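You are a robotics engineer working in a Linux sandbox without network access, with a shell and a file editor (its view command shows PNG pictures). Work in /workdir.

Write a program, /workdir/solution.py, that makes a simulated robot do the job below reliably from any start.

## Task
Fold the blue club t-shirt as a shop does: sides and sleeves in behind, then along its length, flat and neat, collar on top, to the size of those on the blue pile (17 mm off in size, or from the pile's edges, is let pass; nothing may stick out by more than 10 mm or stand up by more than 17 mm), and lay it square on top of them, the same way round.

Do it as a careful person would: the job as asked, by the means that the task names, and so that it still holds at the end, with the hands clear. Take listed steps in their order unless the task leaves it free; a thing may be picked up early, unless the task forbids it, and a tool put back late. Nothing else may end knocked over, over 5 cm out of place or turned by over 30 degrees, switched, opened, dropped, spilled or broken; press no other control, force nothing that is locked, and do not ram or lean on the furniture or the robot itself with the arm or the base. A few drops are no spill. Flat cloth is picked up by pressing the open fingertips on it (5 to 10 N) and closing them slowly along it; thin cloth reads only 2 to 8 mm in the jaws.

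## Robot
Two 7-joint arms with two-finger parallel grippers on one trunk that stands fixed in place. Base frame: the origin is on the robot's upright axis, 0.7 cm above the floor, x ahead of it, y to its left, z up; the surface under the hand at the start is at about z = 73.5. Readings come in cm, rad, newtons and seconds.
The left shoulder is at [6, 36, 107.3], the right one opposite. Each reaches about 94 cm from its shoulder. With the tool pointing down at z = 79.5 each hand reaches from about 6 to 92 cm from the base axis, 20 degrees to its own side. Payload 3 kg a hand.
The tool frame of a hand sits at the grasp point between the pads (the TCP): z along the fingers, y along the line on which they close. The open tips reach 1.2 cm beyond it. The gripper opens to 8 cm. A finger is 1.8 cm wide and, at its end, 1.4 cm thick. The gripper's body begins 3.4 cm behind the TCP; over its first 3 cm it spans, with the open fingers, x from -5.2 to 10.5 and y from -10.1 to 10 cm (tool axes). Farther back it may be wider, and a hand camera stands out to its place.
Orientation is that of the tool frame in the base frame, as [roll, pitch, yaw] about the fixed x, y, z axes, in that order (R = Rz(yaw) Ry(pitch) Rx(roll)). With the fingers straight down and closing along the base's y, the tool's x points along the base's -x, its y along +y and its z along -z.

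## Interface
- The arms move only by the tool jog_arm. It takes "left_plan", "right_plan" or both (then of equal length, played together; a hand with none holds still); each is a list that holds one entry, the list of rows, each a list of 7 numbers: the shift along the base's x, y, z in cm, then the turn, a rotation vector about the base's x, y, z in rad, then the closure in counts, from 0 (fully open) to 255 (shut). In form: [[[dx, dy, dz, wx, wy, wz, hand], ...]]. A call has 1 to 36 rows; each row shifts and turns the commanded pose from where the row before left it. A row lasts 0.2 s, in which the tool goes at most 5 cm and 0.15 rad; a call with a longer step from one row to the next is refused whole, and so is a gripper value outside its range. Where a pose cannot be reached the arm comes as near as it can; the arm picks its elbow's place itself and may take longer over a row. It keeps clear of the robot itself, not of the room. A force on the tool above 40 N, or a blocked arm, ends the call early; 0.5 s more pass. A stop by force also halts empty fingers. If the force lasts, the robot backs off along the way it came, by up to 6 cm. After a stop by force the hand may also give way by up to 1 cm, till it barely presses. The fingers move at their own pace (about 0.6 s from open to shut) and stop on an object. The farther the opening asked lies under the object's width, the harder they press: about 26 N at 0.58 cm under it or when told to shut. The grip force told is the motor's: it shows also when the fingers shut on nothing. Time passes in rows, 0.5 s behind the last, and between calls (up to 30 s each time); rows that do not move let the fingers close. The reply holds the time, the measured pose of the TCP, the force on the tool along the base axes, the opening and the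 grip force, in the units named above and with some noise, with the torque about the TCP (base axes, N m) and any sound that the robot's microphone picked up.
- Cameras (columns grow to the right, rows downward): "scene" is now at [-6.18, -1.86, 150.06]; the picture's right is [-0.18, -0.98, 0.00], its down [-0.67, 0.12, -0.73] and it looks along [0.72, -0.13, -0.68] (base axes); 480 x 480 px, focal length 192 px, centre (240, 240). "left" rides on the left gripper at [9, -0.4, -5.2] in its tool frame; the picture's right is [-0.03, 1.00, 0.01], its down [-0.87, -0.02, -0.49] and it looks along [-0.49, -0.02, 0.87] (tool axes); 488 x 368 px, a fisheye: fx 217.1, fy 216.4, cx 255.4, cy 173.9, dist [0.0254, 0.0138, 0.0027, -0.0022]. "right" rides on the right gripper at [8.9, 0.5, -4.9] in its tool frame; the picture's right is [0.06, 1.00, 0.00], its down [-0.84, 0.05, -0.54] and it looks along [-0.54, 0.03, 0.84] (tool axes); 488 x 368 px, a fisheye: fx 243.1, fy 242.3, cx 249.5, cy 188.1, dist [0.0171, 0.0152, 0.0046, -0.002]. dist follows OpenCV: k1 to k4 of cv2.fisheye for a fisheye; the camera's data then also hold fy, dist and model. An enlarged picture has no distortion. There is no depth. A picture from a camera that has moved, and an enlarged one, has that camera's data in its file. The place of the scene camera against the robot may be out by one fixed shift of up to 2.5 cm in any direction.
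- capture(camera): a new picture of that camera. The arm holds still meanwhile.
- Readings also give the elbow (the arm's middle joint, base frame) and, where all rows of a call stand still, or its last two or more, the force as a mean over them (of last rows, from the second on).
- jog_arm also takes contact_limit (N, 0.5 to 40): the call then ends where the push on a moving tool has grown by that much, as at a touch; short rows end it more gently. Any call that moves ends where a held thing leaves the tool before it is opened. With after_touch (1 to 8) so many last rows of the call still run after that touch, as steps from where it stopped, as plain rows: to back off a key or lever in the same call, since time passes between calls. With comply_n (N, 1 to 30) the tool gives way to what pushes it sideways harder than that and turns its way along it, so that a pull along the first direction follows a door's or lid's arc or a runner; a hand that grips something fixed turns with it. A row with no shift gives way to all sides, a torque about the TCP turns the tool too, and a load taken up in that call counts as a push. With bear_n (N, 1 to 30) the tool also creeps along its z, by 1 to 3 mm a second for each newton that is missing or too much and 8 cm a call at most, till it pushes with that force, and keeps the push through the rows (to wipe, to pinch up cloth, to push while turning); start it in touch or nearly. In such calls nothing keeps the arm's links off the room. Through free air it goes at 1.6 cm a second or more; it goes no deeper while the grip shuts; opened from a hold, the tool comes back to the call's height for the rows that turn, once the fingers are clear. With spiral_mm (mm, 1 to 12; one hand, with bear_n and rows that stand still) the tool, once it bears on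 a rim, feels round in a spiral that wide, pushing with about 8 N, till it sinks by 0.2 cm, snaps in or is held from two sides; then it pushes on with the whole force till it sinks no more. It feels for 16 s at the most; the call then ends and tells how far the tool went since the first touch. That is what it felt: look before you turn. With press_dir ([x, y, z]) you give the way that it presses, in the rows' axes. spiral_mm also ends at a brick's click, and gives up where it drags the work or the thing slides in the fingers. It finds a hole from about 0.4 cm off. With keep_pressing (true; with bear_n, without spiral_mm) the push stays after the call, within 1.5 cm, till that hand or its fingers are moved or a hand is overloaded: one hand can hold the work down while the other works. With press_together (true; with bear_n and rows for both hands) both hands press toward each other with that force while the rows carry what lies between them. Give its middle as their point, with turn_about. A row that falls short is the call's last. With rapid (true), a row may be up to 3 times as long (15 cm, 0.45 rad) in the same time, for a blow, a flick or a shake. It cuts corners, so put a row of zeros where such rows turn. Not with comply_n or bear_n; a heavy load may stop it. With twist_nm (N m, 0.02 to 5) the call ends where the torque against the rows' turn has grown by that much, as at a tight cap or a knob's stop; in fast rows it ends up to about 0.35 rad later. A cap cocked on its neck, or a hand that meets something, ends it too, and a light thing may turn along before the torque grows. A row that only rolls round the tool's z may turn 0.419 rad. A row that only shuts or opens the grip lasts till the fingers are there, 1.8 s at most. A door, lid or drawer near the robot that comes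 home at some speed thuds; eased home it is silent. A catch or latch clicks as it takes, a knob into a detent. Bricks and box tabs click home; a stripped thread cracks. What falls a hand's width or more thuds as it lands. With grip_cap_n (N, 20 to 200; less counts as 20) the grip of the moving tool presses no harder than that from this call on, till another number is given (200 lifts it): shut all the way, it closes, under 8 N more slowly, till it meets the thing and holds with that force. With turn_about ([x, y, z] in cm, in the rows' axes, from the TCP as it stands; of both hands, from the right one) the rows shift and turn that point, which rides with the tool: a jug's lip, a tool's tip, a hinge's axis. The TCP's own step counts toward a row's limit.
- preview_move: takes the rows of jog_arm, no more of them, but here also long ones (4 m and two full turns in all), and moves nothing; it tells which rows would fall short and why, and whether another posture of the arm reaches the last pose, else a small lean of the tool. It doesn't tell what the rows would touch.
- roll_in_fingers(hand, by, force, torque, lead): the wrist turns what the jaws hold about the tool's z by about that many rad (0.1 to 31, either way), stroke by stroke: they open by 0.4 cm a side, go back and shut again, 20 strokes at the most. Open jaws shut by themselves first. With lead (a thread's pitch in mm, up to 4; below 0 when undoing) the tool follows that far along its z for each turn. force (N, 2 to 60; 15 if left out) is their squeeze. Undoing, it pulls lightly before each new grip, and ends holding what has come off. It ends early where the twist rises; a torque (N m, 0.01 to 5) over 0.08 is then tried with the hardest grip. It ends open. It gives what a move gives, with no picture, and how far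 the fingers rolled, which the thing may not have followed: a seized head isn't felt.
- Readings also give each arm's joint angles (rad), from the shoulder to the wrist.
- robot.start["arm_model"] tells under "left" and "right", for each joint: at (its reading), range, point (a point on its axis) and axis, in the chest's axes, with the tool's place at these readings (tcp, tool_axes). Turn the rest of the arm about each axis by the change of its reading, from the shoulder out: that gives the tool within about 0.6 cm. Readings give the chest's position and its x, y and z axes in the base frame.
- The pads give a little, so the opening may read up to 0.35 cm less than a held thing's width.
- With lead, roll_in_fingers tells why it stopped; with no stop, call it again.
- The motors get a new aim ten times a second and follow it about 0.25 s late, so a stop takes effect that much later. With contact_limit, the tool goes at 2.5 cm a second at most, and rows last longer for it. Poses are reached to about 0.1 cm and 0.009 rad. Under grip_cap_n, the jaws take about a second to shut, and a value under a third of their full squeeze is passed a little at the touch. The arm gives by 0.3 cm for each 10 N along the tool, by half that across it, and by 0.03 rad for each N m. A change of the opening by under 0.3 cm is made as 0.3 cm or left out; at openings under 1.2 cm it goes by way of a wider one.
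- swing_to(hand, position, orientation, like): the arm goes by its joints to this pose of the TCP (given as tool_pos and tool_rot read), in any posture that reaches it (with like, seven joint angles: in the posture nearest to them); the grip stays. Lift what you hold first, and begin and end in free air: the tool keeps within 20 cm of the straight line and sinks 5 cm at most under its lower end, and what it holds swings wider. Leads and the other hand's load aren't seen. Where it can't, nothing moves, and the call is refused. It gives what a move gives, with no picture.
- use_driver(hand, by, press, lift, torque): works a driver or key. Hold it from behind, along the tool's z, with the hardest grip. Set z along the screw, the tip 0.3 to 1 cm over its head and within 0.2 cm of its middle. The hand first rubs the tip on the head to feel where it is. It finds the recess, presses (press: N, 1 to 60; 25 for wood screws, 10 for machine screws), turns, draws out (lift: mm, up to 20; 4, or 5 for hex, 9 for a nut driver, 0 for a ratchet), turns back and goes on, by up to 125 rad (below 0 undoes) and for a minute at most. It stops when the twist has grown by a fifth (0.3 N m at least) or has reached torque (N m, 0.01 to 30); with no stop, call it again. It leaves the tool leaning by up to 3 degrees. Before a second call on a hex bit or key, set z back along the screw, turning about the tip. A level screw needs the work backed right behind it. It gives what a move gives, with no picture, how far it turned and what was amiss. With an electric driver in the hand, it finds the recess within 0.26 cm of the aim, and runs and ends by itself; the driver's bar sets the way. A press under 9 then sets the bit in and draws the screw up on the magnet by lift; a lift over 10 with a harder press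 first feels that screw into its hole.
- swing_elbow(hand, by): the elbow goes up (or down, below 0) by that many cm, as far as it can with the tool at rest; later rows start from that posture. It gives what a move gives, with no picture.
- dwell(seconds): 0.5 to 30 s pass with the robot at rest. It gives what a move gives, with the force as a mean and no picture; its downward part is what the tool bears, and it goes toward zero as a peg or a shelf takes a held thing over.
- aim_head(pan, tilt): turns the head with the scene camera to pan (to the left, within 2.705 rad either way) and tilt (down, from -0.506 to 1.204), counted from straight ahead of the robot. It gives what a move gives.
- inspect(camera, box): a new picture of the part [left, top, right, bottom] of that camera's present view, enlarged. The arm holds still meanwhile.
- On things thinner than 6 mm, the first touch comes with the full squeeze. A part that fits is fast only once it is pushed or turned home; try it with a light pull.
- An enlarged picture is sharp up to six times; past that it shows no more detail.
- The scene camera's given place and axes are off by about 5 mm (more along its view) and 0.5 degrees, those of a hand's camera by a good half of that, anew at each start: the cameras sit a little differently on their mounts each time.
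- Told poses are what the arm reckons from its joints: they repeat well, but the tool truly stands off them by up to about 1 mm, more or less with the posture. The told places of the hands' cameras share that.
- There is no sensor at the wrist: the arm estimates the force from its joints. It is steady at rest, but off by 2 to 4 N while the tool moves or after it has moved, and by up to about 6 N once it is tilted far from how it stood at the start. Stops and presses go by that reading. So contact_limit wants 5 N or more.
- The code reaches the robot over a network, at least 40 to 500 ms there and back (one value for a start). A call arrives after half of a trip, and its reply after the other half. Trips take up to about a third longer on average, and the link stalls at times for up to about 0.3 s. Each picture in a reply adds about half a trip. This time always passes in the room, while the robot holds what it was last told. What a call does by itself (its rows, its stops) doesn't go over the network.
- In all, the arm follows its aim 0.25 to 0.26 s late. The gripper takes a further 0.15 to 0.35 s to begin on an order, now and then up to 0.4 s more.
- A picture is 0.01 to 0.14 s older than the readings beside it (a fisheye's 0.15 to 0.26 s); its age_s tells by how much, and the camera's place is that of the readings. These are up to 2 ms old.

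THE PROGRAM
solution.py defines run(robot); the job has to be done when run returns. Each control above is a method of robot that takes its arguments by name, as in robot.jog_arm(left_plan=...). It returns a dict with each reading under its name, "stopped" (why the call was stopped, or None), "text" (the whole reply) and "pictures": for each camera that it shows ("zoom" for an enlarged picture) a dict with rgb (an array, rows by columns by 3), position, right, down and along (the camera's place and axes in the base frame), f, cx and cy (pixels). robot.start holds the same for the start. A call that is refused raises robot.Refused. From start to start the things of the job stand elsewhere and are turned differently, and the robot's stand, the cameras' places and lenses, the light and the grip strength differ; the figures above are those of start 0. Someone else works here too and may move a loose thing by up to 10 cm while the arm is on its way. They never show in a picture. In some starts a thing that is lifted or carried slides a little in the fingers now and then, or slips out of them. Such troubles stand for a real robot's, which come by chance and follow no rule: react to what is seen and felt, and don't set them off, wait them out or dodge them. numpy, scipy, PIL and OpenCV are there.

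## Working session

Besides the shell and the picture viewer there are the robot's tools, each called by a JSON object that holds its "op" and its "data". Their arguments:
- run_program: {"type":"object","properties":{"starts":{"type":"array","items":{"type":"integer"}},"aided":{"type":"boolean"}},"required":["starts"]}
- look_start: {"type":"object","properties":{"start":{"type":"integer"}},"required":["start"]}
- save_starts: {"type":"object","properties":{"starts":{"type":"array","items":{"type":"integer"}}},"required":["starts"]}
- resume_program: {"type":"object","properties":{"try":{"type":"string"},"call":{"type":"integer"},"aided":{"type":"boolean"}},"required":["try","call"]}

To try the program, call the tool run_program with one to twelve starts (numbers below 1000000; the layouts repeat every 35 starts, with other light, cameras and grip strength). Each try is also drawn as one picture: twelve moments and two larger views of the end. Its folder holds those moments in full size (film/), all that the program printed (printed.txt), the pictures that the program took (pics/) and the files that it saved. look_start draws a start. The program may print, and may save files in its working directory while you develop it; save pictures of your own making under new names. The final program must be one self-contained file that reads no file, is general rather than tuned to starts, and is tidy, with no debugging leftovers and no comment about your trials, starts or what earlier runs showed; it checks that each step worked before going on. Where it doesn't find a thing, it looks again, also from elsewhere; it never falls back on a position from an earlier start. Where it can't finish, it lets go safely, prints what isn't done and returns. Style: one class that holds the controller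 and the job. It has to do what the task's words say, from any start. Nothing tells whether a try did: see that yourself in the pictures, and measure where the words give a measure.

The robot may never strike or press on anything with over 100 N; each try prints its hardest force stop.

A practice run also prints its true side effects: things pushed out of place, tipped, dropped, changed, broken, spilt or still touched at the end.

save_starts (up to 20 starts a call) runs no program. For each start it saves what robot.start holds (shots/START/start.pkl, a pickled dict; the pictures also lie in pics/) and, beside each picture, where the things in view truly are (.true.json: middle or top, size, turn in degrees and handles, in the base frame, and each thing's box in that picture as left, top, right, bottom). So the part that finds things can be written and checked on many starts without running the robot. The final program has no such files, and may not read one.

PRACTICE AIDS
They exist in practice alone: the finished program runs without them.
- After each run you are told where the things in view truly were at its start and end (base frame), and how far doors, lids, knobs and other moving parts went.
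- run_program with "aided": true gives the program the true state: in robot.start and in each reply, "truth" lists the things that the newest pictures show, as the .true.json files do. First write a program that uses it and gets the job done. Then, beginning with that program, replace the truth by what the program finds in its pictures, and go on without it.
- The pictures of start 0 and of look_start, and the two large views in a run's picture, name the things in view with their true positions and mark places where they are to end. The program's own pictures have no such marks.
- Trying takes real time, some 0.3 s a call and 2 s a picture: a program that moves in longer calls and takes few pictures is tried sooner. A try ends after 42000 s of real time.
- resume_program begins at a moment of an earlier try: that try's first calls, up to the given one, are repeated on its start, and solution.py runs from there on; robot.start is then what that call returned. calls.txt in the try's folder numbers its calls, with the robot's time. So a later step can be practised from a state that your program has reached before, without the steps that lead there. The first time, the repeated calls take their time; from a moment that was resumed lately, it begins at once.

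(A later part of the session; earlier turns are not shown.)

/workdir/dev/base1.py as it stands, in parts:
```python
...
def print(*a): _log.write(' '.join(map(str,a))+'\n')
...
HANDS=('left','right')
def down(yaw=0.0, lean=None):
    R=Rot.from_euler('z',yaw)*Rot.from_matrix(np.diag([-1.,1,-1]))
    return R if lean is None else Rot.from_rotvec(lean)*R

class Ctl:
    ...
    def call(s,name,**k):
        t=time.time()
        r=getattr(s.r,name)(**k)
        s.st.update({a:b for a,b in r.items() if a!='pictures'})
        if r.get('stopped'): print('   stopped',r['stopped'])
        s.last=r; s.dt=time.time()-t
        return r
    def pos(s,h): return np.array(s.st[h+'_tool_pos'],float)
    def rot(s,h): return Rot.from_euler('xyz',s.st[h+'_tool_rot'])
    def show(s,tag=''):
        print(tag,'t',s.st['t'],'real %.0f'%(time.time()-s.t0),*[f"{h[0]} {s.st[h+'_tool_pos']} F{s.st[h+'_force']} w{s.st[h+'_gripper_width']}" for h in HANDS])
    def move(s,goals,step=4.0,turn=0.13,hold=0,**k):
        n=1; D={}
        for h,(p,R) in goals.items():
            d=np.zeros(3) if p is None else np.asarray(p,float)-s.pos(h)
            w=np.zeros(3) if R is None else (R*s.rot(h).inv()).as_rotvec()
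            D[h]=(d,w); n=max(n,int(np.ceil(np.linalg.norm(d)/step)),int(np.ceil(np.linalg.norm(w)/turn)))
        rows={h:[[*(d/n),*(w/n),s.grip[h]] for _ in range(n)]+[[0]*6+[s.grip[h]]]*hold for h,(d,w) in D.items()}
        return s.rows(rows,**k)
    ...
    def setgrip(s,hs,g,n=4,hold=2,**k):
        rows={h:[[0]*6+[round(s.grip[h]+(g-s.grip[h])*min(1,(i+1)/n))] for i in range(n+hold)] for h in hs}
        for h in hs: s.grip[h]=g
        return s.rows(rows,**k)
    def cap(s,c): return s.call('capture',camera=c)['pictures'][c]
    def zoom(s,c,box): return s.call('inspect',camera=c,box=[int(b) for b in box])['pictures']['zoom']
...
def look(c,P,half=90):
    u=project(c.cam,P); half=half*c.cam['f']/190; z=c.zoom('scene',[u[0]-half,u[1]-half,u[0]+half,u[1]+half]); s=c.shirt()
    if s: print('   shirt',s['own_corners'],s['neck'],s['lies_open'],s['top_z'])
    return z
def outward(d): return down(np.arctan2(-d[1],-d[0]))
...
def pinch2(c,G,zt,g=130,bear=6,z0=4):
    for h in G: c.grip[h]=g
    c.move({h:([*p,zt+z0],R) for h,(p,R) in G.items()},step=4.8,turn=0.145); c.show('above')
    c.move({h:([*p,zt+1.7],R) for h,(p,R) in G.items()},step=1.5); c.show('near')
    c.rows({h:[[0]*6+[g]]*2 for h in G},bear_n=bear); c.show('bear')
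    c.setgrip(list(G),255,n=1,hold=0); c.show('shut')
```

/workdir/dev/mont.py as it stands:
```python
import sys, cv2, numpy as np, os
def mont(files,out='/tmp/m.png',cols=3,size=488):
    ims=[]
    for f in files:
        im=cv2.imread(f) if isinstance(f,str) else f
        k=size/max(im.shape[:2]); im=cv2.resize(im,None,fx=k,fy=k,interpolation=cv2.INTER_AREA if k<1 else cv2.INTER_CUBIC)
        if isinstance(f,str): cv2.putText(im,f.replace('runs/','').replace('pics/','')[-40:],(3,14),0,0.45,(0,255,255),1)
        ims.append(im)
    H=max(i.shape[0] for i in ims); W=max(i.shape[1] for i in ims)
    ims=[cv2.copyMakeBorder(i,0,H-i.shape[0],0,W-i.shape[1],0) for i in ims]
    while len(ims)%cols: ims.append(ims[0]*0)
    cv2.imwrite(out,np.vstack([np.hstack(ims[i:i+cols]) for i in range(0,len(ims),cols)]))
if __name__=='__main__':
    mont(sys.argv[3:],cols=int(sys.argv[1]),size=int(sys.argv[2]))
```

{"op": "resume_program", "data": {"try": "005_start15", "call": 18, "aided": true}}

```text
start 15: the program ran to its end; ended at 64 s after 17 calls; force stops 0; side effects: none; picture: runs/006_start15/film.png
truly, at the start (base frame, cm): blue club t-shirt middle [57.1, -1.8, 77.1], its own corners (two of the hem, then the upper outer ends) [[58.8, -2.7, 74.6], [56.4, 3.5, 74.6], [54.8, 7.4, 75.0], [62.4, -10.1, 74.6]], the middle of its top edge [59.0, 9.6, 74.6], 24% lying open; folded club t-shirt middle [69.3, -31.5, 77.5]; folded club t-shirt middle [68.5, -31.7, 75.5]; pink leader spool middle [54.3, 46.6, 76.4], turned -91.0 degrees; green cleaner bottle middle [68.9, 49.1, 79.1], turned -149.0 degrees; blue washer tub middle [37.7, 45.9, 76.5], turned -68.0 degrees; red spare spool middle [47.4, 52.8, 76.4], turned -111.0 degrees; white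 swab tube middle [63.7, 56.0, 78.1], turned -60.0 degrees
truly, at the end (base frame, cm): blue club t-shirt middle [48.6, 8.4, 74.5], its own corners (two of the hem, then the upper outer ends) [[28.6, -5.1, 69.4], [31.2, 23.2, 68.3], [60.5, 30.3, 76.1], [59.5, -11.4, 75.4]], the middle of its top edge [66.3, 9.1, 75.0], 77% lying open; blue washer tub middle [37.7, 45.9, 76.5], turned -68.0 degrees; red spare spool middle [47.4, 52.8, 76.4], turned -111.0 degrees; orange bearing carton middle [36.7, 61.5, 76.6], turned -36.0 degrees; yellow grease jar middle [45.2, 61.2, 76.5], turned -84.0 degrees; purple wax stick middle [53.3, 59.2, 77.3], turned -140.0 degrees; pink leader spool middle [54.3, 46.6, 76.4], turned -91.0 degrees; amber oil dropper middle [57.9, 63.4, 78.7], turned -143.0 degrees; white swab tube middle [63.7, 56.0, 78.1], turned -60.0 degrees; green cleaner bottle middle [68.9, 49.1, 79.1], turned -149.0 degrees
```

```bash
cd /workdir; d=$(ls -d runs/* | tail -1); grep -v "^left_\|^right_\|^chest\|^head" $d/log.txt | cut -c1-200; python3 dev/mont.py 3 600 $d/pics/*zoom.png; ls $d/pics | grep png
```

```text
above t 39.5 real 5 l [61.65, 14.16, 78.45] F[1.4, -1.1, -0.6] w3.87 r [58.18, -12.05, 78.49] F[-3.2, 0.4, 0.3] w3.96
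near t 40.5 real 10 l [61.73, 14.2, 76.23] F[-0.3, -0.9, -1.9] w3.87 r [58.19, -12.12, 76.24] F[0.7, -1.1, 1.5] w3.96
bear t 41.5 real 16 l [61.79, 14.17, 75.96] F[-2.6, 0.2, 4.2] w3.89 r [58.25, -12.1, 76.04] F[-0.5, -1.5, 2.7] w3.96
shut t 43.7 real 35 l [61.75, 14.11, 75.97] F[-2.4, -1.0, 6.0] w0.24 r [58.21, -12.1, 76.04] F[-2.3, -1.0, 3.8] w0.33
up t 46.5 real 58 l [65.97, 21.35, 118.19] F[0.8, -0.5, -2.8] w0.24 r [66.06, -5.23, 118.41] F[-1.8, -1.3, -1.2] w0.33
t: 46.5
left joints allow a turn about the tool's z of: [2.269, -3.316]
right joints allow a turn about the tool's z of: [3.142, -2.618]
   shirt [[66.6, -7.3, 117.7], [66.0, 21.7, 118.6], [67.8, 27.0, 84.0], [65.6, -8.6, 85.4]] [67.5, 9.2, 77.1] 0.14 119.6
up t 47.7 real 65 l [66.04, 21.24, 112.48] F[0.7, 0.1, -1.6] w0.24 r [66.0, -5.23, 112.59] F[-1.4, -0.1, 1.0] w0.33
down t 51.0 real 86 l [30.03, 21.23, 77.45] F[0.9, -2.3, -1.4] w0.24 r [29.93, -5.19, 77.44] F[-2.4, 0.4, 0.5] w0.33
away t 57.0 real 106 l [30.02, 21.16, 90.09] F[0.0, -1.1, -3.8] w3.96 r [29.97, -5.19, 89.97] F[-2.8, -0.4, 1.2] w3.94
away t 59.6 real 108 l [39.89, 50.11, 109.92] F[-0.6, -0.3, -2.0] w3.96 r [39.97, -40.05, 110.02] F[-2.7, 0.5, -0.1] w3.94
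   shirt [[28.6, -5.1, 69.4], [31.2, 23.2, 68.3], [60.5, 30.3, 76.1], [59.5, -11.4, 75.4]] [66.3, 9.1, 75.0] 0.77 77.8
 t 63.8 real 110 l [39.98, 50.02, 109.91] F[0.6, -0.8, -1.8] w3.96 r [50.04, 7.94, 112.08] F[-2.2, 0.0, 0.1] w3.94
025_scene.png
034_zoom.png
042_zoom.png
044_right.png
045_zoom.png
```

View /tmp/m.png

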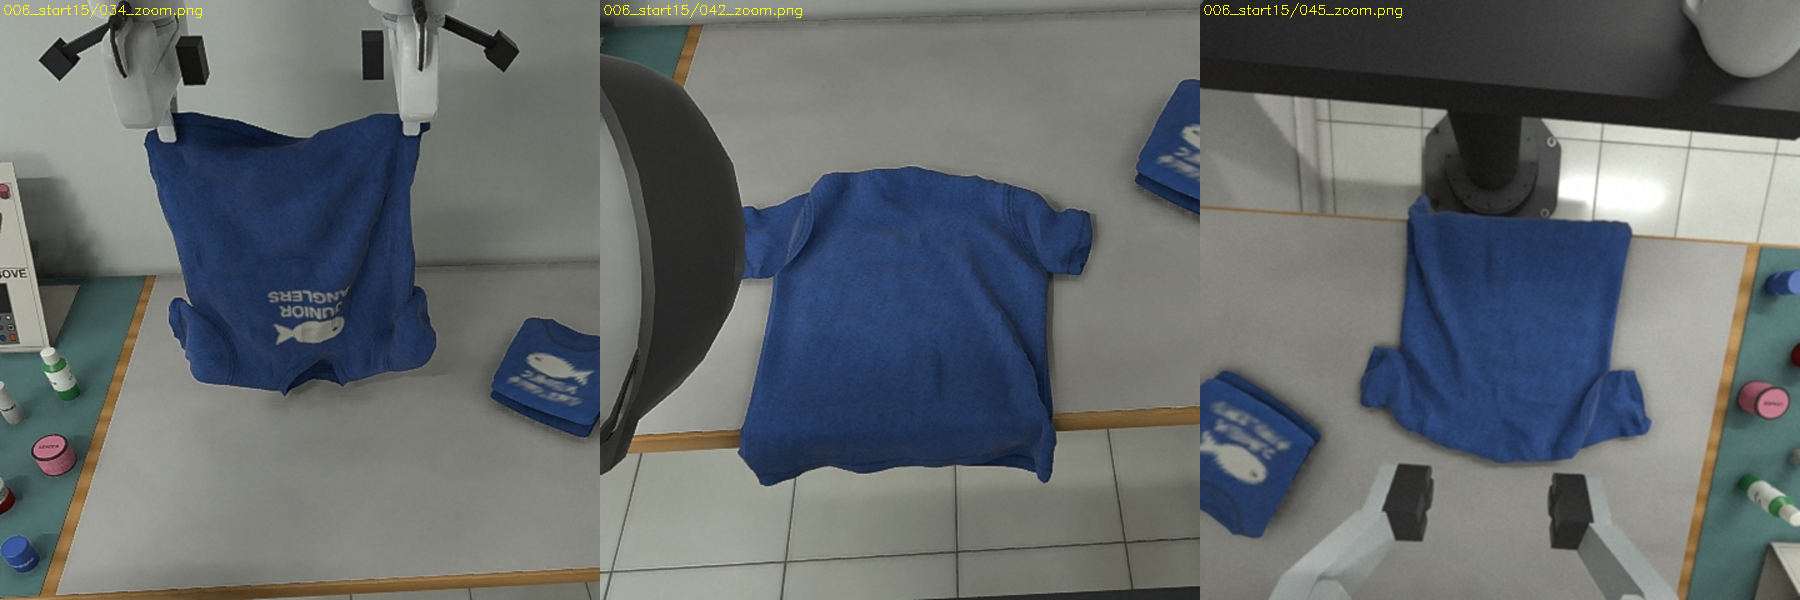

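```bash
cd /workdir
cat > dev/geo.py <<'EOF'
import numpy as np, cv2, json, pickle
def project(cam,P):
    d=np.asarray(P,float)-cam['position']
    x,y,z=d@cam['right'],d@cam['down'],d@cam['along']
    if cam.get('model')=='fisheye':
        r=np.hypot(x,y)+1e-9; th=np.arctan2(r,z); k=cam['dist']
        t=th*(1+k[0]*th**2+k[1]*th**4+k[2]*th**6+k[3]*th**8)/r
    else: t=1/z
    return np.stack([cam['cx']+cam['f']*x*t,cam['cy']+cam.get('fy',cam['f'])*y*t],-1)
def load(f):
    c=json.load(open(f[:-4]+'.json'))
    for k in ('position','right','down','along','dist'):
        if k in c: c[k]=np.array(c[k])
    c['rgb']=cv2.imread(f)[...,::-1].copy(); return c
def top(cam,z,x0,x1,y0,y1,k,grid=10):
    X,Y=np.meshgrid(np.arange(x1,x0,-1/k),np.arange(y1,y0,-1/k),indexing='ij')
    uv=project(cam,np.stack([X,Y,X*0+z],-1)).astype(np.float32)
    im=cv2.remap(cam['rgb'],uv[...,0],uv[...,1],cv2.INTER_LINEAR)[...,::-1].copy()
    if grid:
        for x in range(int(np.ceil(x0/grid))*grid,int(x1)+1,grid):
            for y in range(int(np.ceil(y0/grid))*grid,int(y1)+1,grid):
                cv2.circle(im,(int((y1-y)*k),int((x1-x)*k)),1,(0,255,255) if (x%50 and y%50) else (0,0,255),-1)
    return im
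def truth(s):
    T={}; pile=[]
    for c in ('scene','left','right'):
        for x in json.load(open(f'/workdir/shots/{s}/pics/000_{c}.true.json'))['things']:
            if x['name'].startswith('folded'): pile.append(x)
            else: T[x['name']]=x
    return T,pile
EOF
python3 - <<'EOF'
import sys; sys.path.insert(0,'dev')
from geo import *; from mont import mont
ims=[]
for s in range(35):
    st=pickle.load(open(f'shots/{s}/start.pkl','rb')); T,p=truth(s)
    zt=[t['foot_top_z'][0] for t in T.values() if 'foot_top_z' in t][0]
    im=top(st['pictures']['scene'],zt,10,120,-85,75,2.3); cv2.putText(im,f'{s} {zt}',(3,15),0,.5,(0,255,0),1); ims.append(im)
mont(ims,cols=5,size=368)
EOF
```

```text
(no output)
```

View /tmp/m.png

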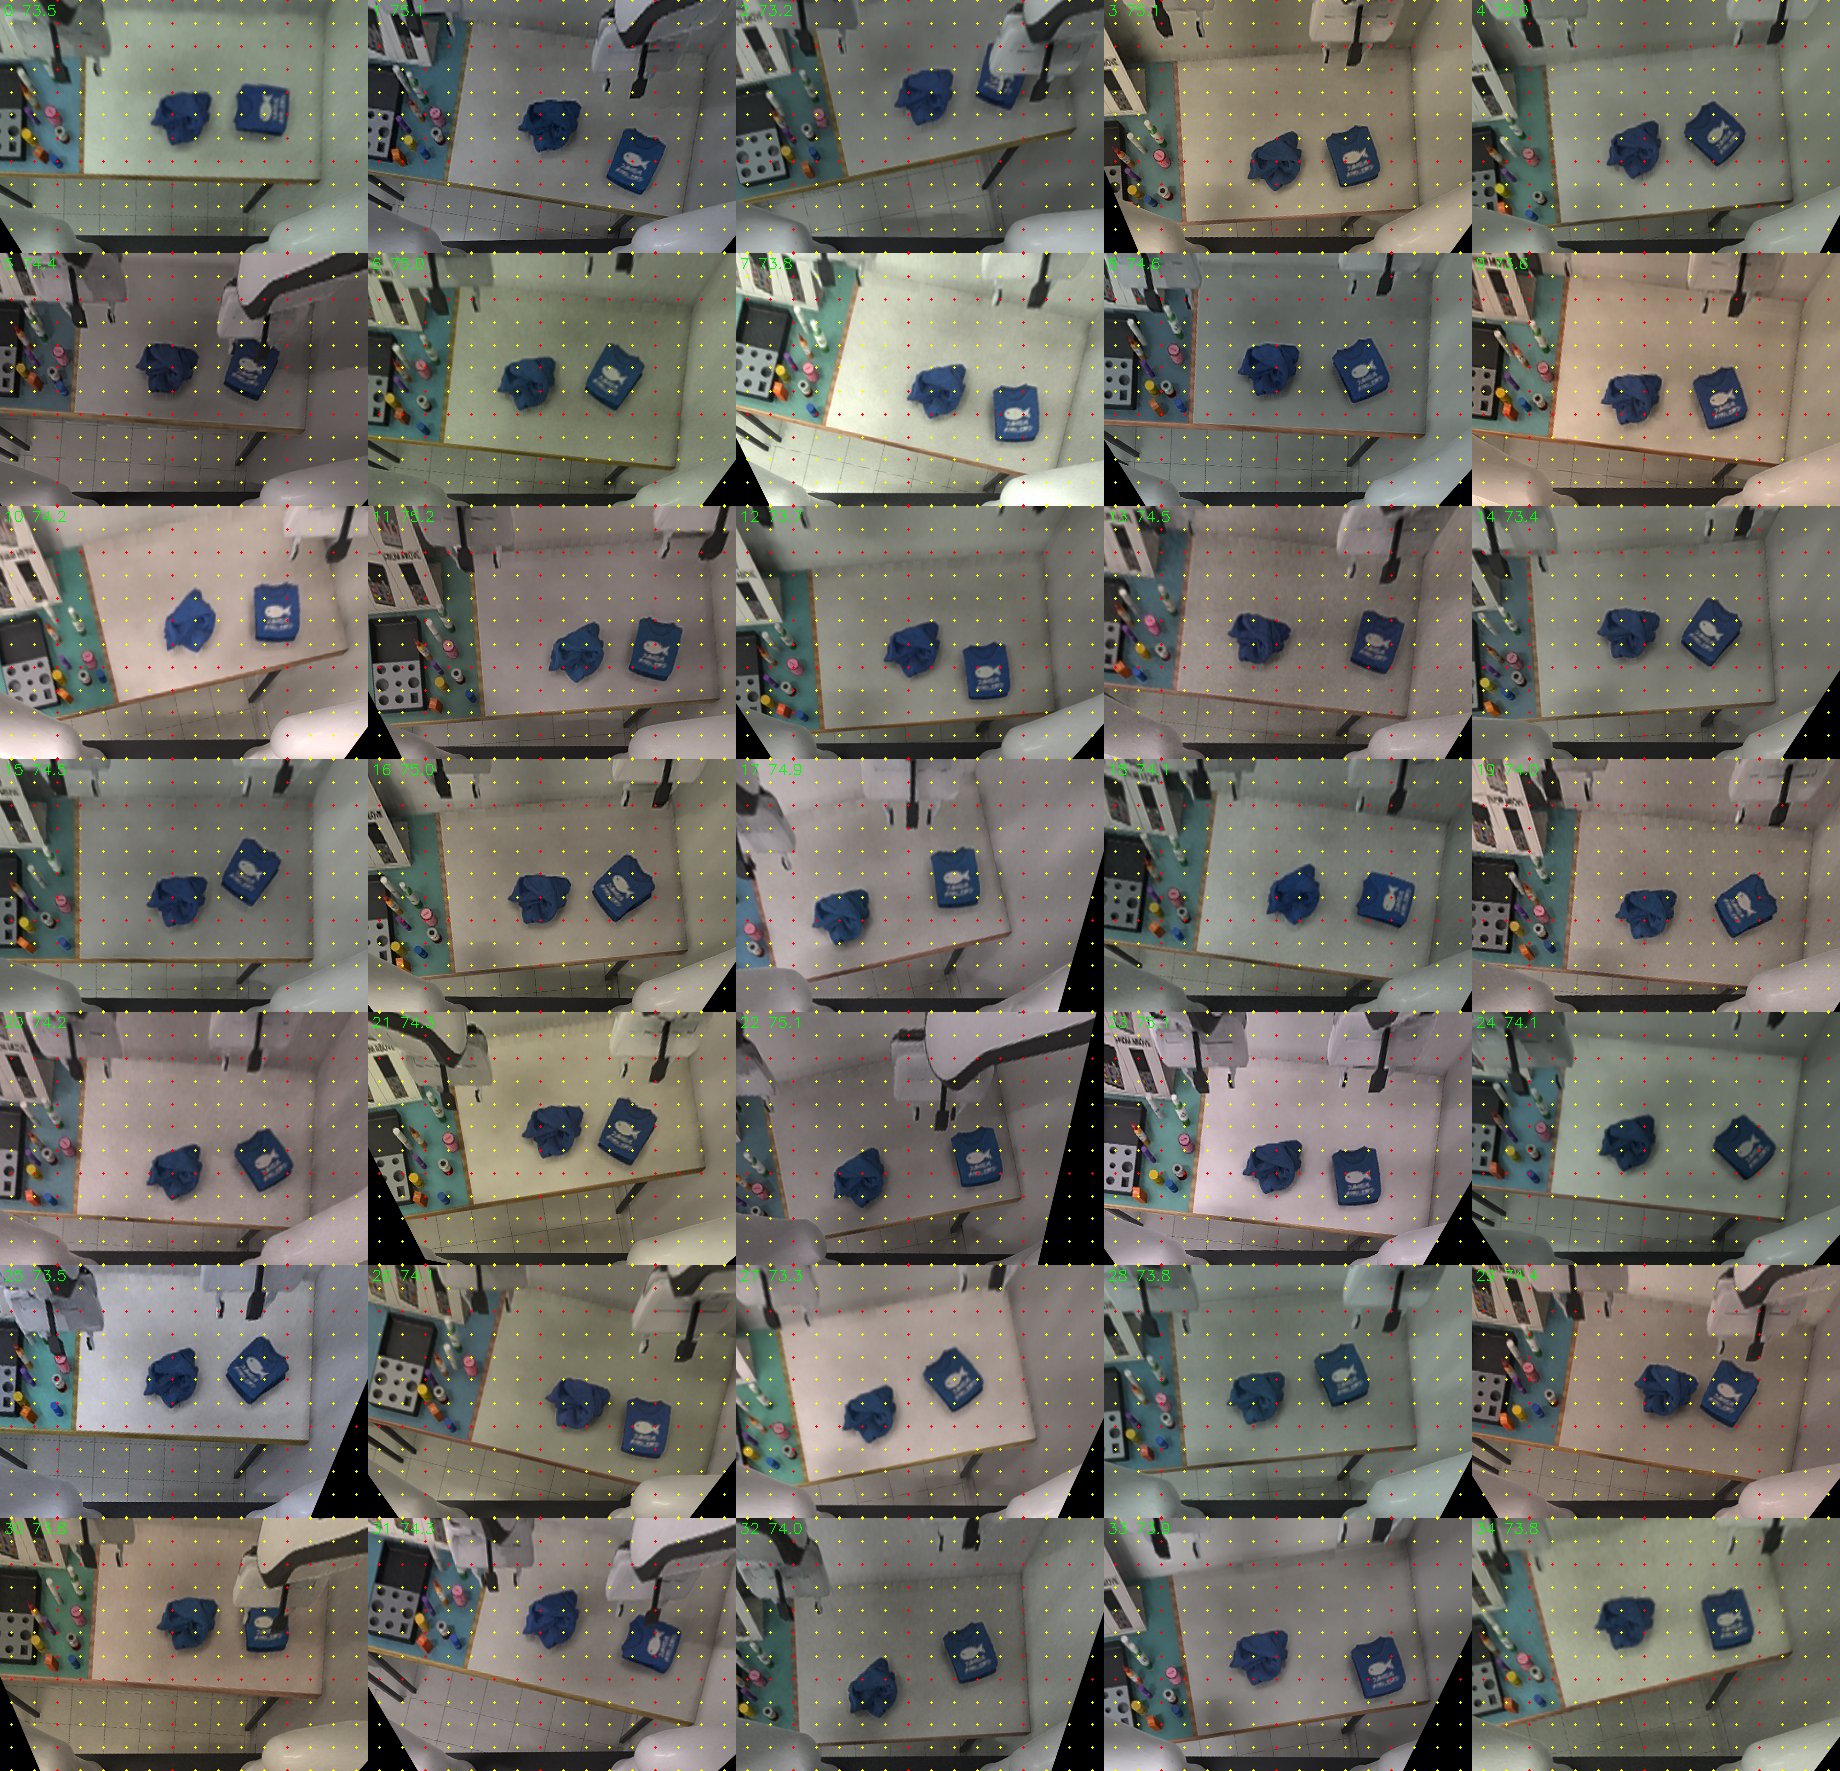

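```bash
cd /workdir
sed -n '17,30p' runs/006_start15/calls.txt
cat >> dev/base1.py <<'EOF'
def path(c,P,**k):
    """P: hand -> list of (pos, rot) per row"""
    rows={}
    for h,L in P.items():
        p,R=c.pos(h),c.rot(h); rows[h]=[]
        for q,Q in L:
            q=np.asarray(q,float); Q=R if Q is None else Q
            rows[h].append([*(q-p),*(Q*R.inv()).as_rotvec(),c.grip[h]]); p,R=q,Q
    out={h:[] for h in rows}
    for i in range(len(next(iter(rows.values())))):
        n=max(max(int(np.ceil(np.linalg.norm(r[i][:3])/4.9)),int(np.ceil(np.linalg.norm(r[i][3:6])/0.145)),1) for r in rows.values())
        for h,r in rows.items(): out[h]+=[[*(np.array(r[i][:6])/n),r[i][6]]]*n
    return c.rows(out,**k)
def park(c):
    path(c,{h:[(c.pos(h)+[0,0,8],None),([48,s*42,108],down(-s*np.pi/2))] for h,s in (('left',1),('right',-1))})
EOF
cat dev/base1.py > solution.py; cat >> solution.py <<'EOF'
def run(robot):
    c=Ctl(robot); c.cam=c.cap('scene'); zt=74.5
    for h in HANDS: c.grip[h]=255
    w=14; y=8
    c.move({'left':([70,y+w,zt+44],None),'right':([70,y-w,zt+44],None)},step=4); c.show('up')
    L=[0,-0.4,0]
    c.move({'left':([82,y+w,zt+43],down(-np.pi/2,L)),'right':([82,y-w,zt+43],down(np.pi/2,L))},step=3); c.show('up')
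    look(c,[80,y,zt+20])
    path(c,{h:[([82-44*np.sin(a)**1.3,y+s*w,zt+2.5+40*np.cos(a)**1.3],down(-s*np.pi/2,np.array(L)*np.cos(a))) for a in np.linspace(0,np.pi/2,16)[1:]] for h,s in (('left',1),('right',-1))}); c.show('down')
    c.setgrip(HANDS,130,n=1,hold=0)
    park(c); c.show('away')
    look(c,[58,y,zt],60)
EOF
```

```text
17 33.1 s jog_arm
18 35.5 s jog_arm
19 35.6 s capture
20 36.7 s dwell
21 39.5 s jog_arm
22 40.5 s jog_arm
23 41.5 s jog_arm
24 43.7 s jog_arm
25 46.5 s jog_arm
26 46.6 s inspect
27 47.7 s jog_arm
28 51.0 s jog_arm
29 52.4 s jog_arm
30 57.0 s jog_arm
```

{"op": "resume_program", "data": {"try": "006_start15", "call": 25, "aided": true}}

```text
start 15: the program ran to its end; ended at 59 s after 8 calls; force stops 0; side effects: none; picture: runs/007_start15/film.png
truly, at the start (base frame, cm): blue club t-shirt middle [57.1, -1.8, 77.1], its own corners (two of the hem, then the upper outer ends) [[58.8, -2.7, 74.6], [56.4, 3.5, 74.6], [54.8, 7.4, 75.0], [62.4, -10.1, 74.6]], the middle of its top edge [59.0, 9.6, 74.6], 24% lying open; folded club t-shirt middle [69.3, -31.5, 77.5]; folded club t-shirt middle [68.5, -31.7, 75.5]; pink leader spool middle [54.3, 46.6, 76.4], turned -91.0 degrees; green cleaner bottle middle [68.9, 49.1, 79.1], turned -149.0 degrees; blue washer tub middle [37.7, 45.9, 76.5], turned -68.0 degrees; red spare spool middle [47.4, 52.8, 76.4], turned -111.0 degrees; white swab tube middle [63.7, 56.0, 78.1], turned -60.0 degrees
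truly, at the end (base frame, cm): blue club t-shirt middle [54.2, 8.6, 75.2], its own corners (two of the hem, then the upper outer ends) [[39.5, -7.8, 76.1], [39.9, 21.8, 76.7], [60.5, 26.9, 74.7], [58.8, -4.0, 74.6]], the middle of its top edge [74.4, 8.7, 74.7], 74% lying open; pink leader spool middle [54.3, 46.6, 76.4], turned -91.0 degrees; blue washer tub middle [37.7, 45.9, 76.5], turned -68.0 degrees; red spare spool middle [47.4, 52.8, 76.4], turned -111.0 degrees; purple wax stick middle [53.3, 59.2, 77.3], turned -140.0 degrees; white swab tube middle [63.7, 56.0, 78.1], turned -60.0 degrees; green cleaner bottle middle [68.9, 49.1, 79.1], turned -149.0 degrees; yellow grease jar middle [45.2, 61.2, 76.5], turned -84.0 degrees; amber oil dropper middle [57.9, 63.4, 78.7], turned -143.0 degrees; orange bearing carton middle [36.7, 61.5, 76.6], turned -36.0 degrees; folded club t-shirt middle [69.3, -31.5, 77.5]; folded club t-shirt middle [68.5, -31.7, 75.5]
```

```bash
cd /workdir; cat > dev/last.sh <<'EOF'
cd /workdir; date; d=$(ls -d runs/* | tail -1); grep -v "^left_\|^right_\|^chest\|^head" $d/log.txt | cut -c1-200; cat $d/printed.txt | tail -5; tail -1 $d/calls.txt; python3 dev/mont.py ${1:-3} ${2:-480} $d/pics/*zoom.png
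EOF
sh dev/last.sh 2
```

```text
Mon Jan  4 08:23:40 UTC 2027
up t 47.7 real 6 l [70.06, 22.01, 118.47] F[0.4, -0.6, -1.8] w0.24 r [69.97, -5.92, 118.61] F[-1.0, 0.2, 0.4] w0.33
up t 49.5 real 16 l [82.01, 22.05, 117.49] F[-0.4, 0.0, -2.1] w0.24 r [82.02, -6.05, 117.37] F[-0.5, -0.1, 1.7] w0.33
   shirt [[82.7, -8.1, 117.0], [81.8, 22.4, 118.0], [85.1, 25.2, 82.9], [80.8, -8.3, 84.2]] [84.2, 9.3, 76.2] 0.13 118.8
down t 54.2 real 49 l [37.9, 21.99, 77.07] F[0.8, -1.6, -2.1] w0.24 r [37.95, -5.96, 77.11] F[-1.7, 1.8, 2.2] w0.33
away t 58.6 real 67 l [48.0, 42.08, 108.0] F[0.8, -0.7, -2.9] w3.96 r [48.0, -42.01, 108.02] F[-2.7, -0.2, -0.4] w3.94
   shirt [[39.5, -7.8, 76.1], [39.9, 21.8, 76.7], [60.5, 26.9, 74.7], [58.8, -4.0, 74.6]] [74.4, 8.7, 74.7] 0.74 77.9
33 58.7 s inspect
```

View /tmp/m.png

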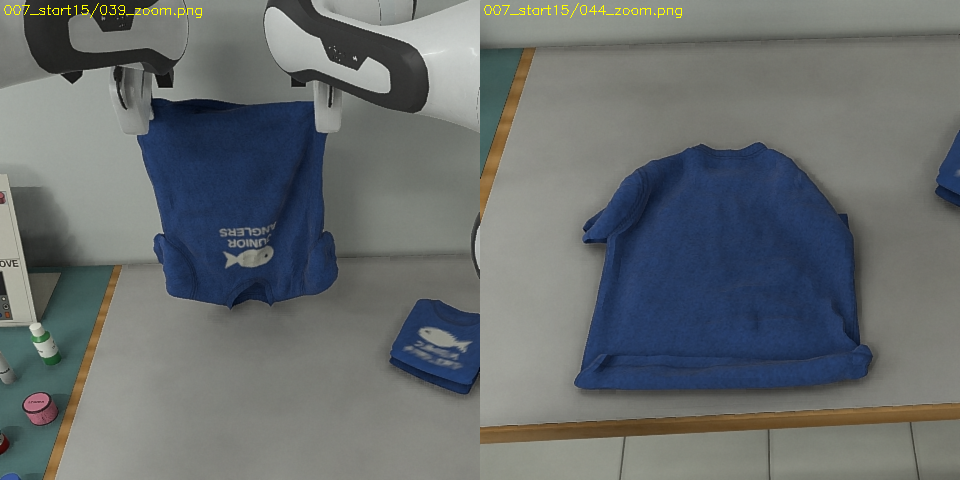

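```bash
cd /workdir; ls runs dev; cat runs/007_start15/calls.txt | tail -9
```

```text
dev:
base0.py
base1.py
geo.py
last.sh
mont.py

runs:
003_start0
004_start0
004_start16
004_start33
004_start9
005_start0
005_start1
005_start13
005_start14
005_start15
005_start16
005_start24
005_start28
005_start4
005_start5
005_start6
005_start8
006_start15
007_start15
25 46.5 s jog_arm
26 46.6 s capture
27 47.7 s jog_arm
28 49.5 s jog_arm
29 49.6 s inspect
30 54.2 s jog_arm
31 55.6 s jog_arm
32 58.6 s jog_arm
33 58.7 s inspect
```

```bash
cd /workdir
cat dev/base1.py > solution.py; cat >> solution.py <<'EOF'
def run(robot):
    c=Ctl(robot); c.cam=c.cap('scene'); zt=74.5
    G={'left':([61.5,26],outward([0,1])),'right':([39.5,21.5],outward([-1,0.5]))}
    c.move({h:([*p,zt+14],R) for h,(p,R) in G.items()},step=4.8,turn=0.145)
    pinch2(c,G,zt,g=150)
    c.move({'left':([66,16,zt+30],outward([1,1])),'right':([44,0,zt+24],outward([-1,-1]))},step=4); c.show('up')
    c.move({'left':([72,22,zt+47],outward([0,1])),'right':([72,-6,zt+39],outward([0,-1]))},step=4); c.show('up')
    look(c,[72,8,zt+20],70)
    A=np.linspace(0,1,16)[1:]
    path(c,{'left':[([72-44*a,22,zt+47-43*a],None) for a in A],'right':[([72-36*a,-6,zt+39-36*a],None) for a in A]}); c.show('down')
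    look(c,[52,8,zt],70)
    c.setgrip(HANDS,130,n=1,hold=0)
    park(c); c.show('away')
    look(c,[52,8,zt],60)
EOF
```

```text
(no output)
```

{"op": "resume_program", "data": {"try": "007_start15", "call": 32, "aided": true}}

```text
start 15: the program ran to its end; ended at 91 s after 14 calls; force stops 0; side effects: none; picture: runs/008_start15/film.png
truly, at the start (base frame, cm): blue club t-shirt middle [57.1, -1.8, 77.1], its own corners (two of the hem, then the upper outer ends) [[58.8, -2.7, 74.6], [56.4, 3.5, 74.6], [54.8, 7.4, 75.0], [62.4, -10.1, 74.6]], the middle of its top edge [59.0, 9.6, 74.6], 24% lying open; folded club t-shirt middle [69.3, -31.5, 77.5]; folded club t-shirt middle [68.5, -31.7, 75.5]; pink leader spool middle [54.3, 46.6, 76.4], turned -91.0 degrees; green cleaner bottle middle [68.9, 49.1, 79.1], turned -149.0 degrees; blue washer tub middle [37.7, 45.9, 76.5], turned -68.0 degrees; red spare spool middle [47.4, 52.8, 76.4], turned -111.0 degrees; white swab tube middle [63.7, 56.0, 78.1], turned -60.0 degrees
truly, at the end (base frame, cm): blue club t-shirt middle [48.5, 8.6, 74.8], its own corners (two of the hem, then the upper outer ends) [[62.7, -0.4, 76.1], [32.9, -5.3, 76.3], [31.5, 20.9, 67.4], [70.1, 15.6, 75.4]], the middle of its top edge [50.3, 25.2, 74.7], 72% lying open; pink leader spool middle [54.3, 46.6, 76.4], turned -91.0 degrees; blue washer tub middle [37.7, 45.9, 76.5], turned -68.0 degrees; red spare spool middle [47.4, 52.8, 76.4], turned -111.0 degrees; purple wax stick middle [53.3, 59.2, 77.3], turned -140.0 degrees; white swab tube middle [63.7, 56.0, 78.1], turned -60.0 degrees; green cleaner bottle middle [68.9, 49.1, 79.1], turned -149.0 degrees; yellow grease jar middle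 [45.2, 61.2, 76.5], turned -84.0 degrees; amber oil dropper middle [57.9, 63.4, 78.7], turned -143.0 degrees; orange bearing carton middle [36.7, 61.5, 76.6], turned -36.0 degrees; folded club t-shirt middle [69.3, -31.5, 77.5]; folded club t-shirt middle [68.5, -31.7, 75.5]
```

```bash
sh /workdir/dev/last.sh 3
```

```text
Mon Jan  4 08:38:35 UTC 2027
above t 66.3 real 7 l [61.51, 26.07, 78.47] F[-0.3, 0.6, -1.8] w3.26 r [39.34, 21.63, 78.56] F[-1.7, -2.1, 1.6] w3.32
near t 67.5 real 13 l [61.51, 26.01, 76.35] F[0.0, 0.5, 1.8] w3.23 r [39.47, 21.47, 76.24] F[-2.5, 0.1, 3.0] w3.34
bear t 68.5 real 22 l [61.58, 26.0, 76.25] F[-0.2, 2.0, 5.1] w3.26 r [39.47, 21.49, 76.18] F[-1.6, -0.9, 3.8] w3.34
shut t 74.1 real 79 l [61.53, 25.99, 76.25] F[-1.7, 0.5, 3.5] w0.33 r [39.47, 21.46, 76.16] F[-2.7, -1.4, 7.0] w0.44
up t 76.7 real 115 l [66.02, 16.11, 104.24] F[-1.1, -0.3, -3.2] w0.33 r [44.04, -0.08, 98.27] F[-1.3, -0.5, 0.3] w0.31
up t 79.4 real 144 l [71.93, 21.85, 121.43] F[-0.4, -0.3, -2.7] w0.33 r [72.04, -5.99, 113.54] F[-2.6, -0.7, 3.0] w0.31
   shirt [[70.4, 1.7, 84.7], [72.0, -6.0, 114.3], [72.0, 22.9, 119.7], [71.7, 15.5, 75.4]] [75.0, 24.6, 97.8] 0.12 121.0
down t 84.0 real 192 l [28.08, 22.03, 78.5] F[0.9, 0.1, -2.2] w0.33 r [35.92, -6.02, 77.52] F[-1.4, 0.9, 0.1] w0.31
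   shirt [[62.7, -0.4, 76.0], [35.9, -6.1, 78.2], [28.2, 23.1, 76.8], [70.1, 15.6, 75.4]] [50.3, 25.2, 74.7] 0.74 78.8
away t 91.2 real 224 l [47.91, 41.89, 107.95] F[-0.3, -0.2, -1.6] w3.92 r [48.06, -41.98, 107.99] F[-2.0, 3.0, -1.0] w3.92
   shirt [[62.7, -0.4, 76.1], [32.9, -5.3, 76.3], [31.5, 20.9, 67.4], [70.1, 15.6, 75.4]] [50.3, 25.2, 74.7] 0.72 78.1
46 91.2 s inspect
```

View /tmp/m.png

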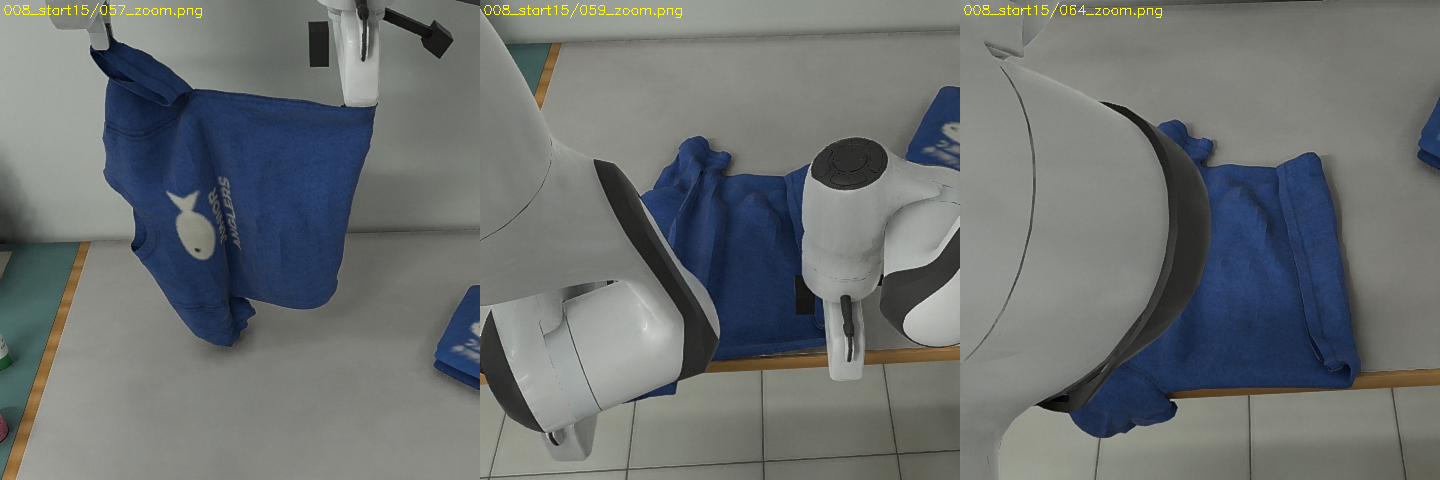

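```bash
cd /workdir
cat > dev/b2.py <<'EOF'
import time, pickle
import numpy as np, cv2
from scipy.spatial.transform import Rotation
_log=open('log.txt','w',buffering=1)
def print(*a): _log.write(' '.join(map(str,a))+'\n')
np.set_printoptions(precision=2,suppress=True,linewidth=200)
HANDS=('left','right'); SIDE={'left':1,'right':-1}
FINGERS_DOWN=Rotation.from_matrix(np.diag([-1.,1,-1]))
def unit(v): v=np.asarray(v,float); return v/(np.linalg.norm(v)+1e-12)
def heading(a): return np.array([np.cos(a),np.sin(a)])
def angle(v): return np.arctan2(v[1],v[0])
def perp(v): return np.array([-v[1],v[0]])
def wrap(a): return (a+np.pi)%(2*np.pi)-np.pi
def project(cam,P):
    d=np.asarray(P,float)-cam['position']
    x,y,z=d@cam['right'],d@cam['down'],d@cam['along']
    if cam.get('model')=='fisheye':
        r=np.hypot(x,y)+1e-9; th=np.arctan2(r,z); k=cam['dist']
        t=th*(1+k[0]*th**2+k[1]*th**4+k[2]*th**6+k[3]*th**8)/r
    else: t=1/z
    return np.stack([cam['cx']+cam['f']*x*t,cam['cy']+cam.get('fy',cam['f'])*y*t],-1)
class Ctl:
    """pose = [x,y,h over table,yaw,lean_x,lean_y]; lean = horizontal way the fingers point, rad"""
    def __init__(s,robot,zt):
        s.r=robot; s.st=dict(robot.start); s.zt=zt; s.t0=time.time()
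        if 'left_tool_pos' not in s.st: s.call('dwell',seconds=0.5)
        s.grip={h:(255 if s.st[h+'_gripper_force']>5 else int(np.clip(255*(1-s.st[h+'_gripper_width']/8),0,255))) for h in HANDS}
        s.sh={h:np.array([6,36*SIDE[h],107.3]) for h in HANDS}
        s.cam=s.cap('scene')
    def call(s,name,**k):
        r=getattr(s.r,name)(**k)
        s.st.update({a:b for a,b in r.items() if a!='pictures'})
        for l in r['text'].split('\n'):
            if not l.startswith(('t:','left_','right_','chest','head','taken','left joints','right joints')): print('   >',l)
        s.last=r
        return r
    def pos(s,h): return np.array(s.st[h+'_tool_pos'],float)
    def rot(s,h): return Rotation.from_euler('xyz',s.st[h+'_tool_rot'])
    def show(s,tag=''):
        print(tag,'t',s.st['t'],'real %.0f'%(time.time()-s.t0),*[f"{h[0]} {s.now(h)} F{s.st[h+'_force']} w{s.st[h+'_gripper_width']}" for h in HANDS])
    def yaw_for(s,h,xy,yaw):
        mid=angle(np.asarray(xy)[:2]-s.sh[h][:2])-SIDE[h]*np.pi/4
        return mid+wrap(yaw-mid)
    def now(s,h):
        p,R=s.pos(h),s.rot(h); z=R.apply([0,0,1])
        lean=unit(z[:2])*np.arccos(np.clip(-z[2],-1,1))
        x=(Rotation.from_rotvec([lean[1],-lean[0],0]).inv()*R).apply([1,0,0])
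        return np.array([p[0],p[1],p[2]-s.zt,s.yaw_for(h,p,angle(-x)),*lean])
    def pose(s,h,xy,z,cam,lean=(0,0)):
        return np.array([xy[0],xy[1],z,s.yaw_for(h,xy,angle(cam)+np.pi),*lean],float)
    def frame(s,h,q):
        p=np.array([q[0],q[1],q[2]+s.zt]); out=unit((p-s.sh[h])[:2])
        for extra in np.arange(0,1.2,0.02):
            lean=q[4:6]+out*extra
            R=Rotation.from_rotvec([lean[1],-lean[0],0])*Rotation.from_euler('z',q[3])*FINGERS_DOWN
            z=R.apply([0,0,1]); d=p-20.7*z-s.sh[h]; a=d@z
            if np.hypot(a,np.linalg.norm(d-a*z)-8.8)<70.3: break
        return p,R
    def go(s,P,step=4.8,turn=0.145,**k):
        P={h:np.vstack([s.now(h),np.atleast_2d(v)]) for h,v in P.items()}
        F={h:[(s.pos(h),s.rot(h))] for h in P}
        for i in range(1,len(next(iter(P.values())))):
            n=max(max(np.linalg.norm(v[i,:3]-v[i-1,:3])/step,np.linalg.norm(v[i,3:]-v[i-1,3:])/turn,1) for v in P.values()); n=int(np.ceil(n))
            for h,v in P.items(): F[h]+=[s.frame(h,v[i-1]+(v[i]-v[i-1])*(j+1)/n) for j in range(n)]
        rows={h:[] for h in P}
        for i in range(1,len(next(iter(F.values())))):
            D={h:np.r_[f[i][0]-f[i-1][0],(f[i][1]*f[i-1][1].inv()).as_rotvec()] for h,f in F.items()}
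            n=int(np.ceil(max(max(np.linalg.norm(d[3:])/0.149,np.linalg.norm(d[:3])/4.99,1) for d in D.values())))
            for h,d in D.items(): rows[h]+=[[*(d/n),s.grip[h]]]*n
        return s.rows(rows,**k)
    def rows(s,rows,**k):
        n=len(next(iter(rows.values())))
        for i in range(0,n,36):
            r=s.call('jog_arm',**{h+'_plan':[[[float(x) for x in q] for q in v[i:i+36]]] for h,v in rows.items()},**k)
            if r.get('stopped'): break
        return r
    def setgrip(s,hs,g,n=1,**k):
        for h in hs: s.grip[h]=g
        return s.rows({h:[[0]*6+[g]]*n for h in hs},**k)
    def cap(s,c): return s.call('capture',camera=c)['pictures'][c]
    def zoom(s,c,box): return s.call('inspect',camera=c,box=[int(b) for b in box])['pictures']['zoom']
    def shirt(s):
        for t in s.st.get('truth',[]):
            if t['name'].startswith('blue club'): return t
    def tell(s):
        t=s.shirt()
        if t: print('   shirt',t['own_corners'],t['neck'],t['lies_open'],t['top_z'])
    def look(s,P,half=60):
        u=project(s.cam,[P[0],P[1],s.zt+P[2]]); half=half*s.cam['f']/190; z=s.zoom('scene',[u[0]-half,u[1]-half,u[0]+half,u[1]+half]); s.tell(); return z
    def park(s,hs=HANDS):
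        s.go({h:[s.now(h)+[0,0,8,0,0,0],s.pose(h,[45,SIDE[h]*42],32,[-1,SIDE[h]])] for h in hs})
        for h in hs:
            if abs(s.st[h+'_joint angles'][2])>0.3:
                print('   reset',h,s.st[h+'_joint angles'])
                s.call('swing_to',hand=h,position=s.st[h+'_tool_pos'],orientation=s.st[h+'_tool_rot'],like=[-0.15,-0.45,0,2.5,0,1.1,-0.9]); print('    ->',s.st[h+'_joint angles'])
    def above(s,h,xy,z=42,half=None,shifts=(0,)):
        out=[]
        for dy in shifts:
            s.go({h:s.pose(h,[xy[0]+7,xy[1]+dy],z-7.5,[-1,0],(-0.3,0))}); s.call('dwell',seconds=0.5)
            p=s.cap(h); u=project(p,[*xy,s.zt]); k=half or 140
            out.append(s.zoom(h,[u[0]-k,max(0,u[1]-k),u[0]+k,u[1]+k]))
        s.tell(); return out
    def pinch(s,G,g=150,bear=6):
        for h in G: s.grip[h]=g
        s.go({h:[s.pose(h,p,z,d) for z in (12,4)] for h,(p,d) in G.items()})
        s.go({h:s.pose(h,p,1.7,d) for h,(p,d) in G.items()},step=1.5)
        s.setgrip(G,g,n=2,bear_n=bear); s.show('bear')
        s.setgrip(G,255); s.show('shut')
EOF
cat dev/b2.py > solution.py; cat >> solution.py <<'EOF'
def run(robot):
    c=Ctl(robot,74.5); oc=np.array(c.shirt()['own_corners'])
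    c.above('right',[52,5],shifts=(-3,3))
    c.pinch({'left':(oc[1,:2]-0.7*unit([1,1]),[1,1]),'right':(oc[0,:2]-0.9*unit([1,-1]),[1,-1])})
    w=13.7
    def pair(m,z,a,bend=0.6):
        n=heading(a+np.pi/2); f=-heading(a)
        return {h:c.pose(h,np.array(m)+SIDE[h]*w*n,z,SIDE[h]*n+bend*f) for h in HANDS}
    def seq(L): return {h:[q[h] for q in L] for h in HANDS}
    c.go(seq([pair([56,8],25,0,0),pair([56,12],45,0.3,0),pair([57,22],45,np.pi/2)]),step=4); c.show('up')
    c.look([57,20,20],70)
    c.go(seq([pair([57,y],z,np.pi/2) for y,z in ((25,42.5),(20,39.5),(6,23),(-10,8),(-17,2))]),step=3); c.show('down')
    c.setgrip(HANDS,255,n=2,bear_n=3); c.show('bear')
    c.setgrip(HANDS,150); c.show('open')
    c.park(); c.show('away')
    c.look([57,5,0])
    c.above('right',[57,4],shifts=(-3,3))
EOF
```

```text
(no output)
```

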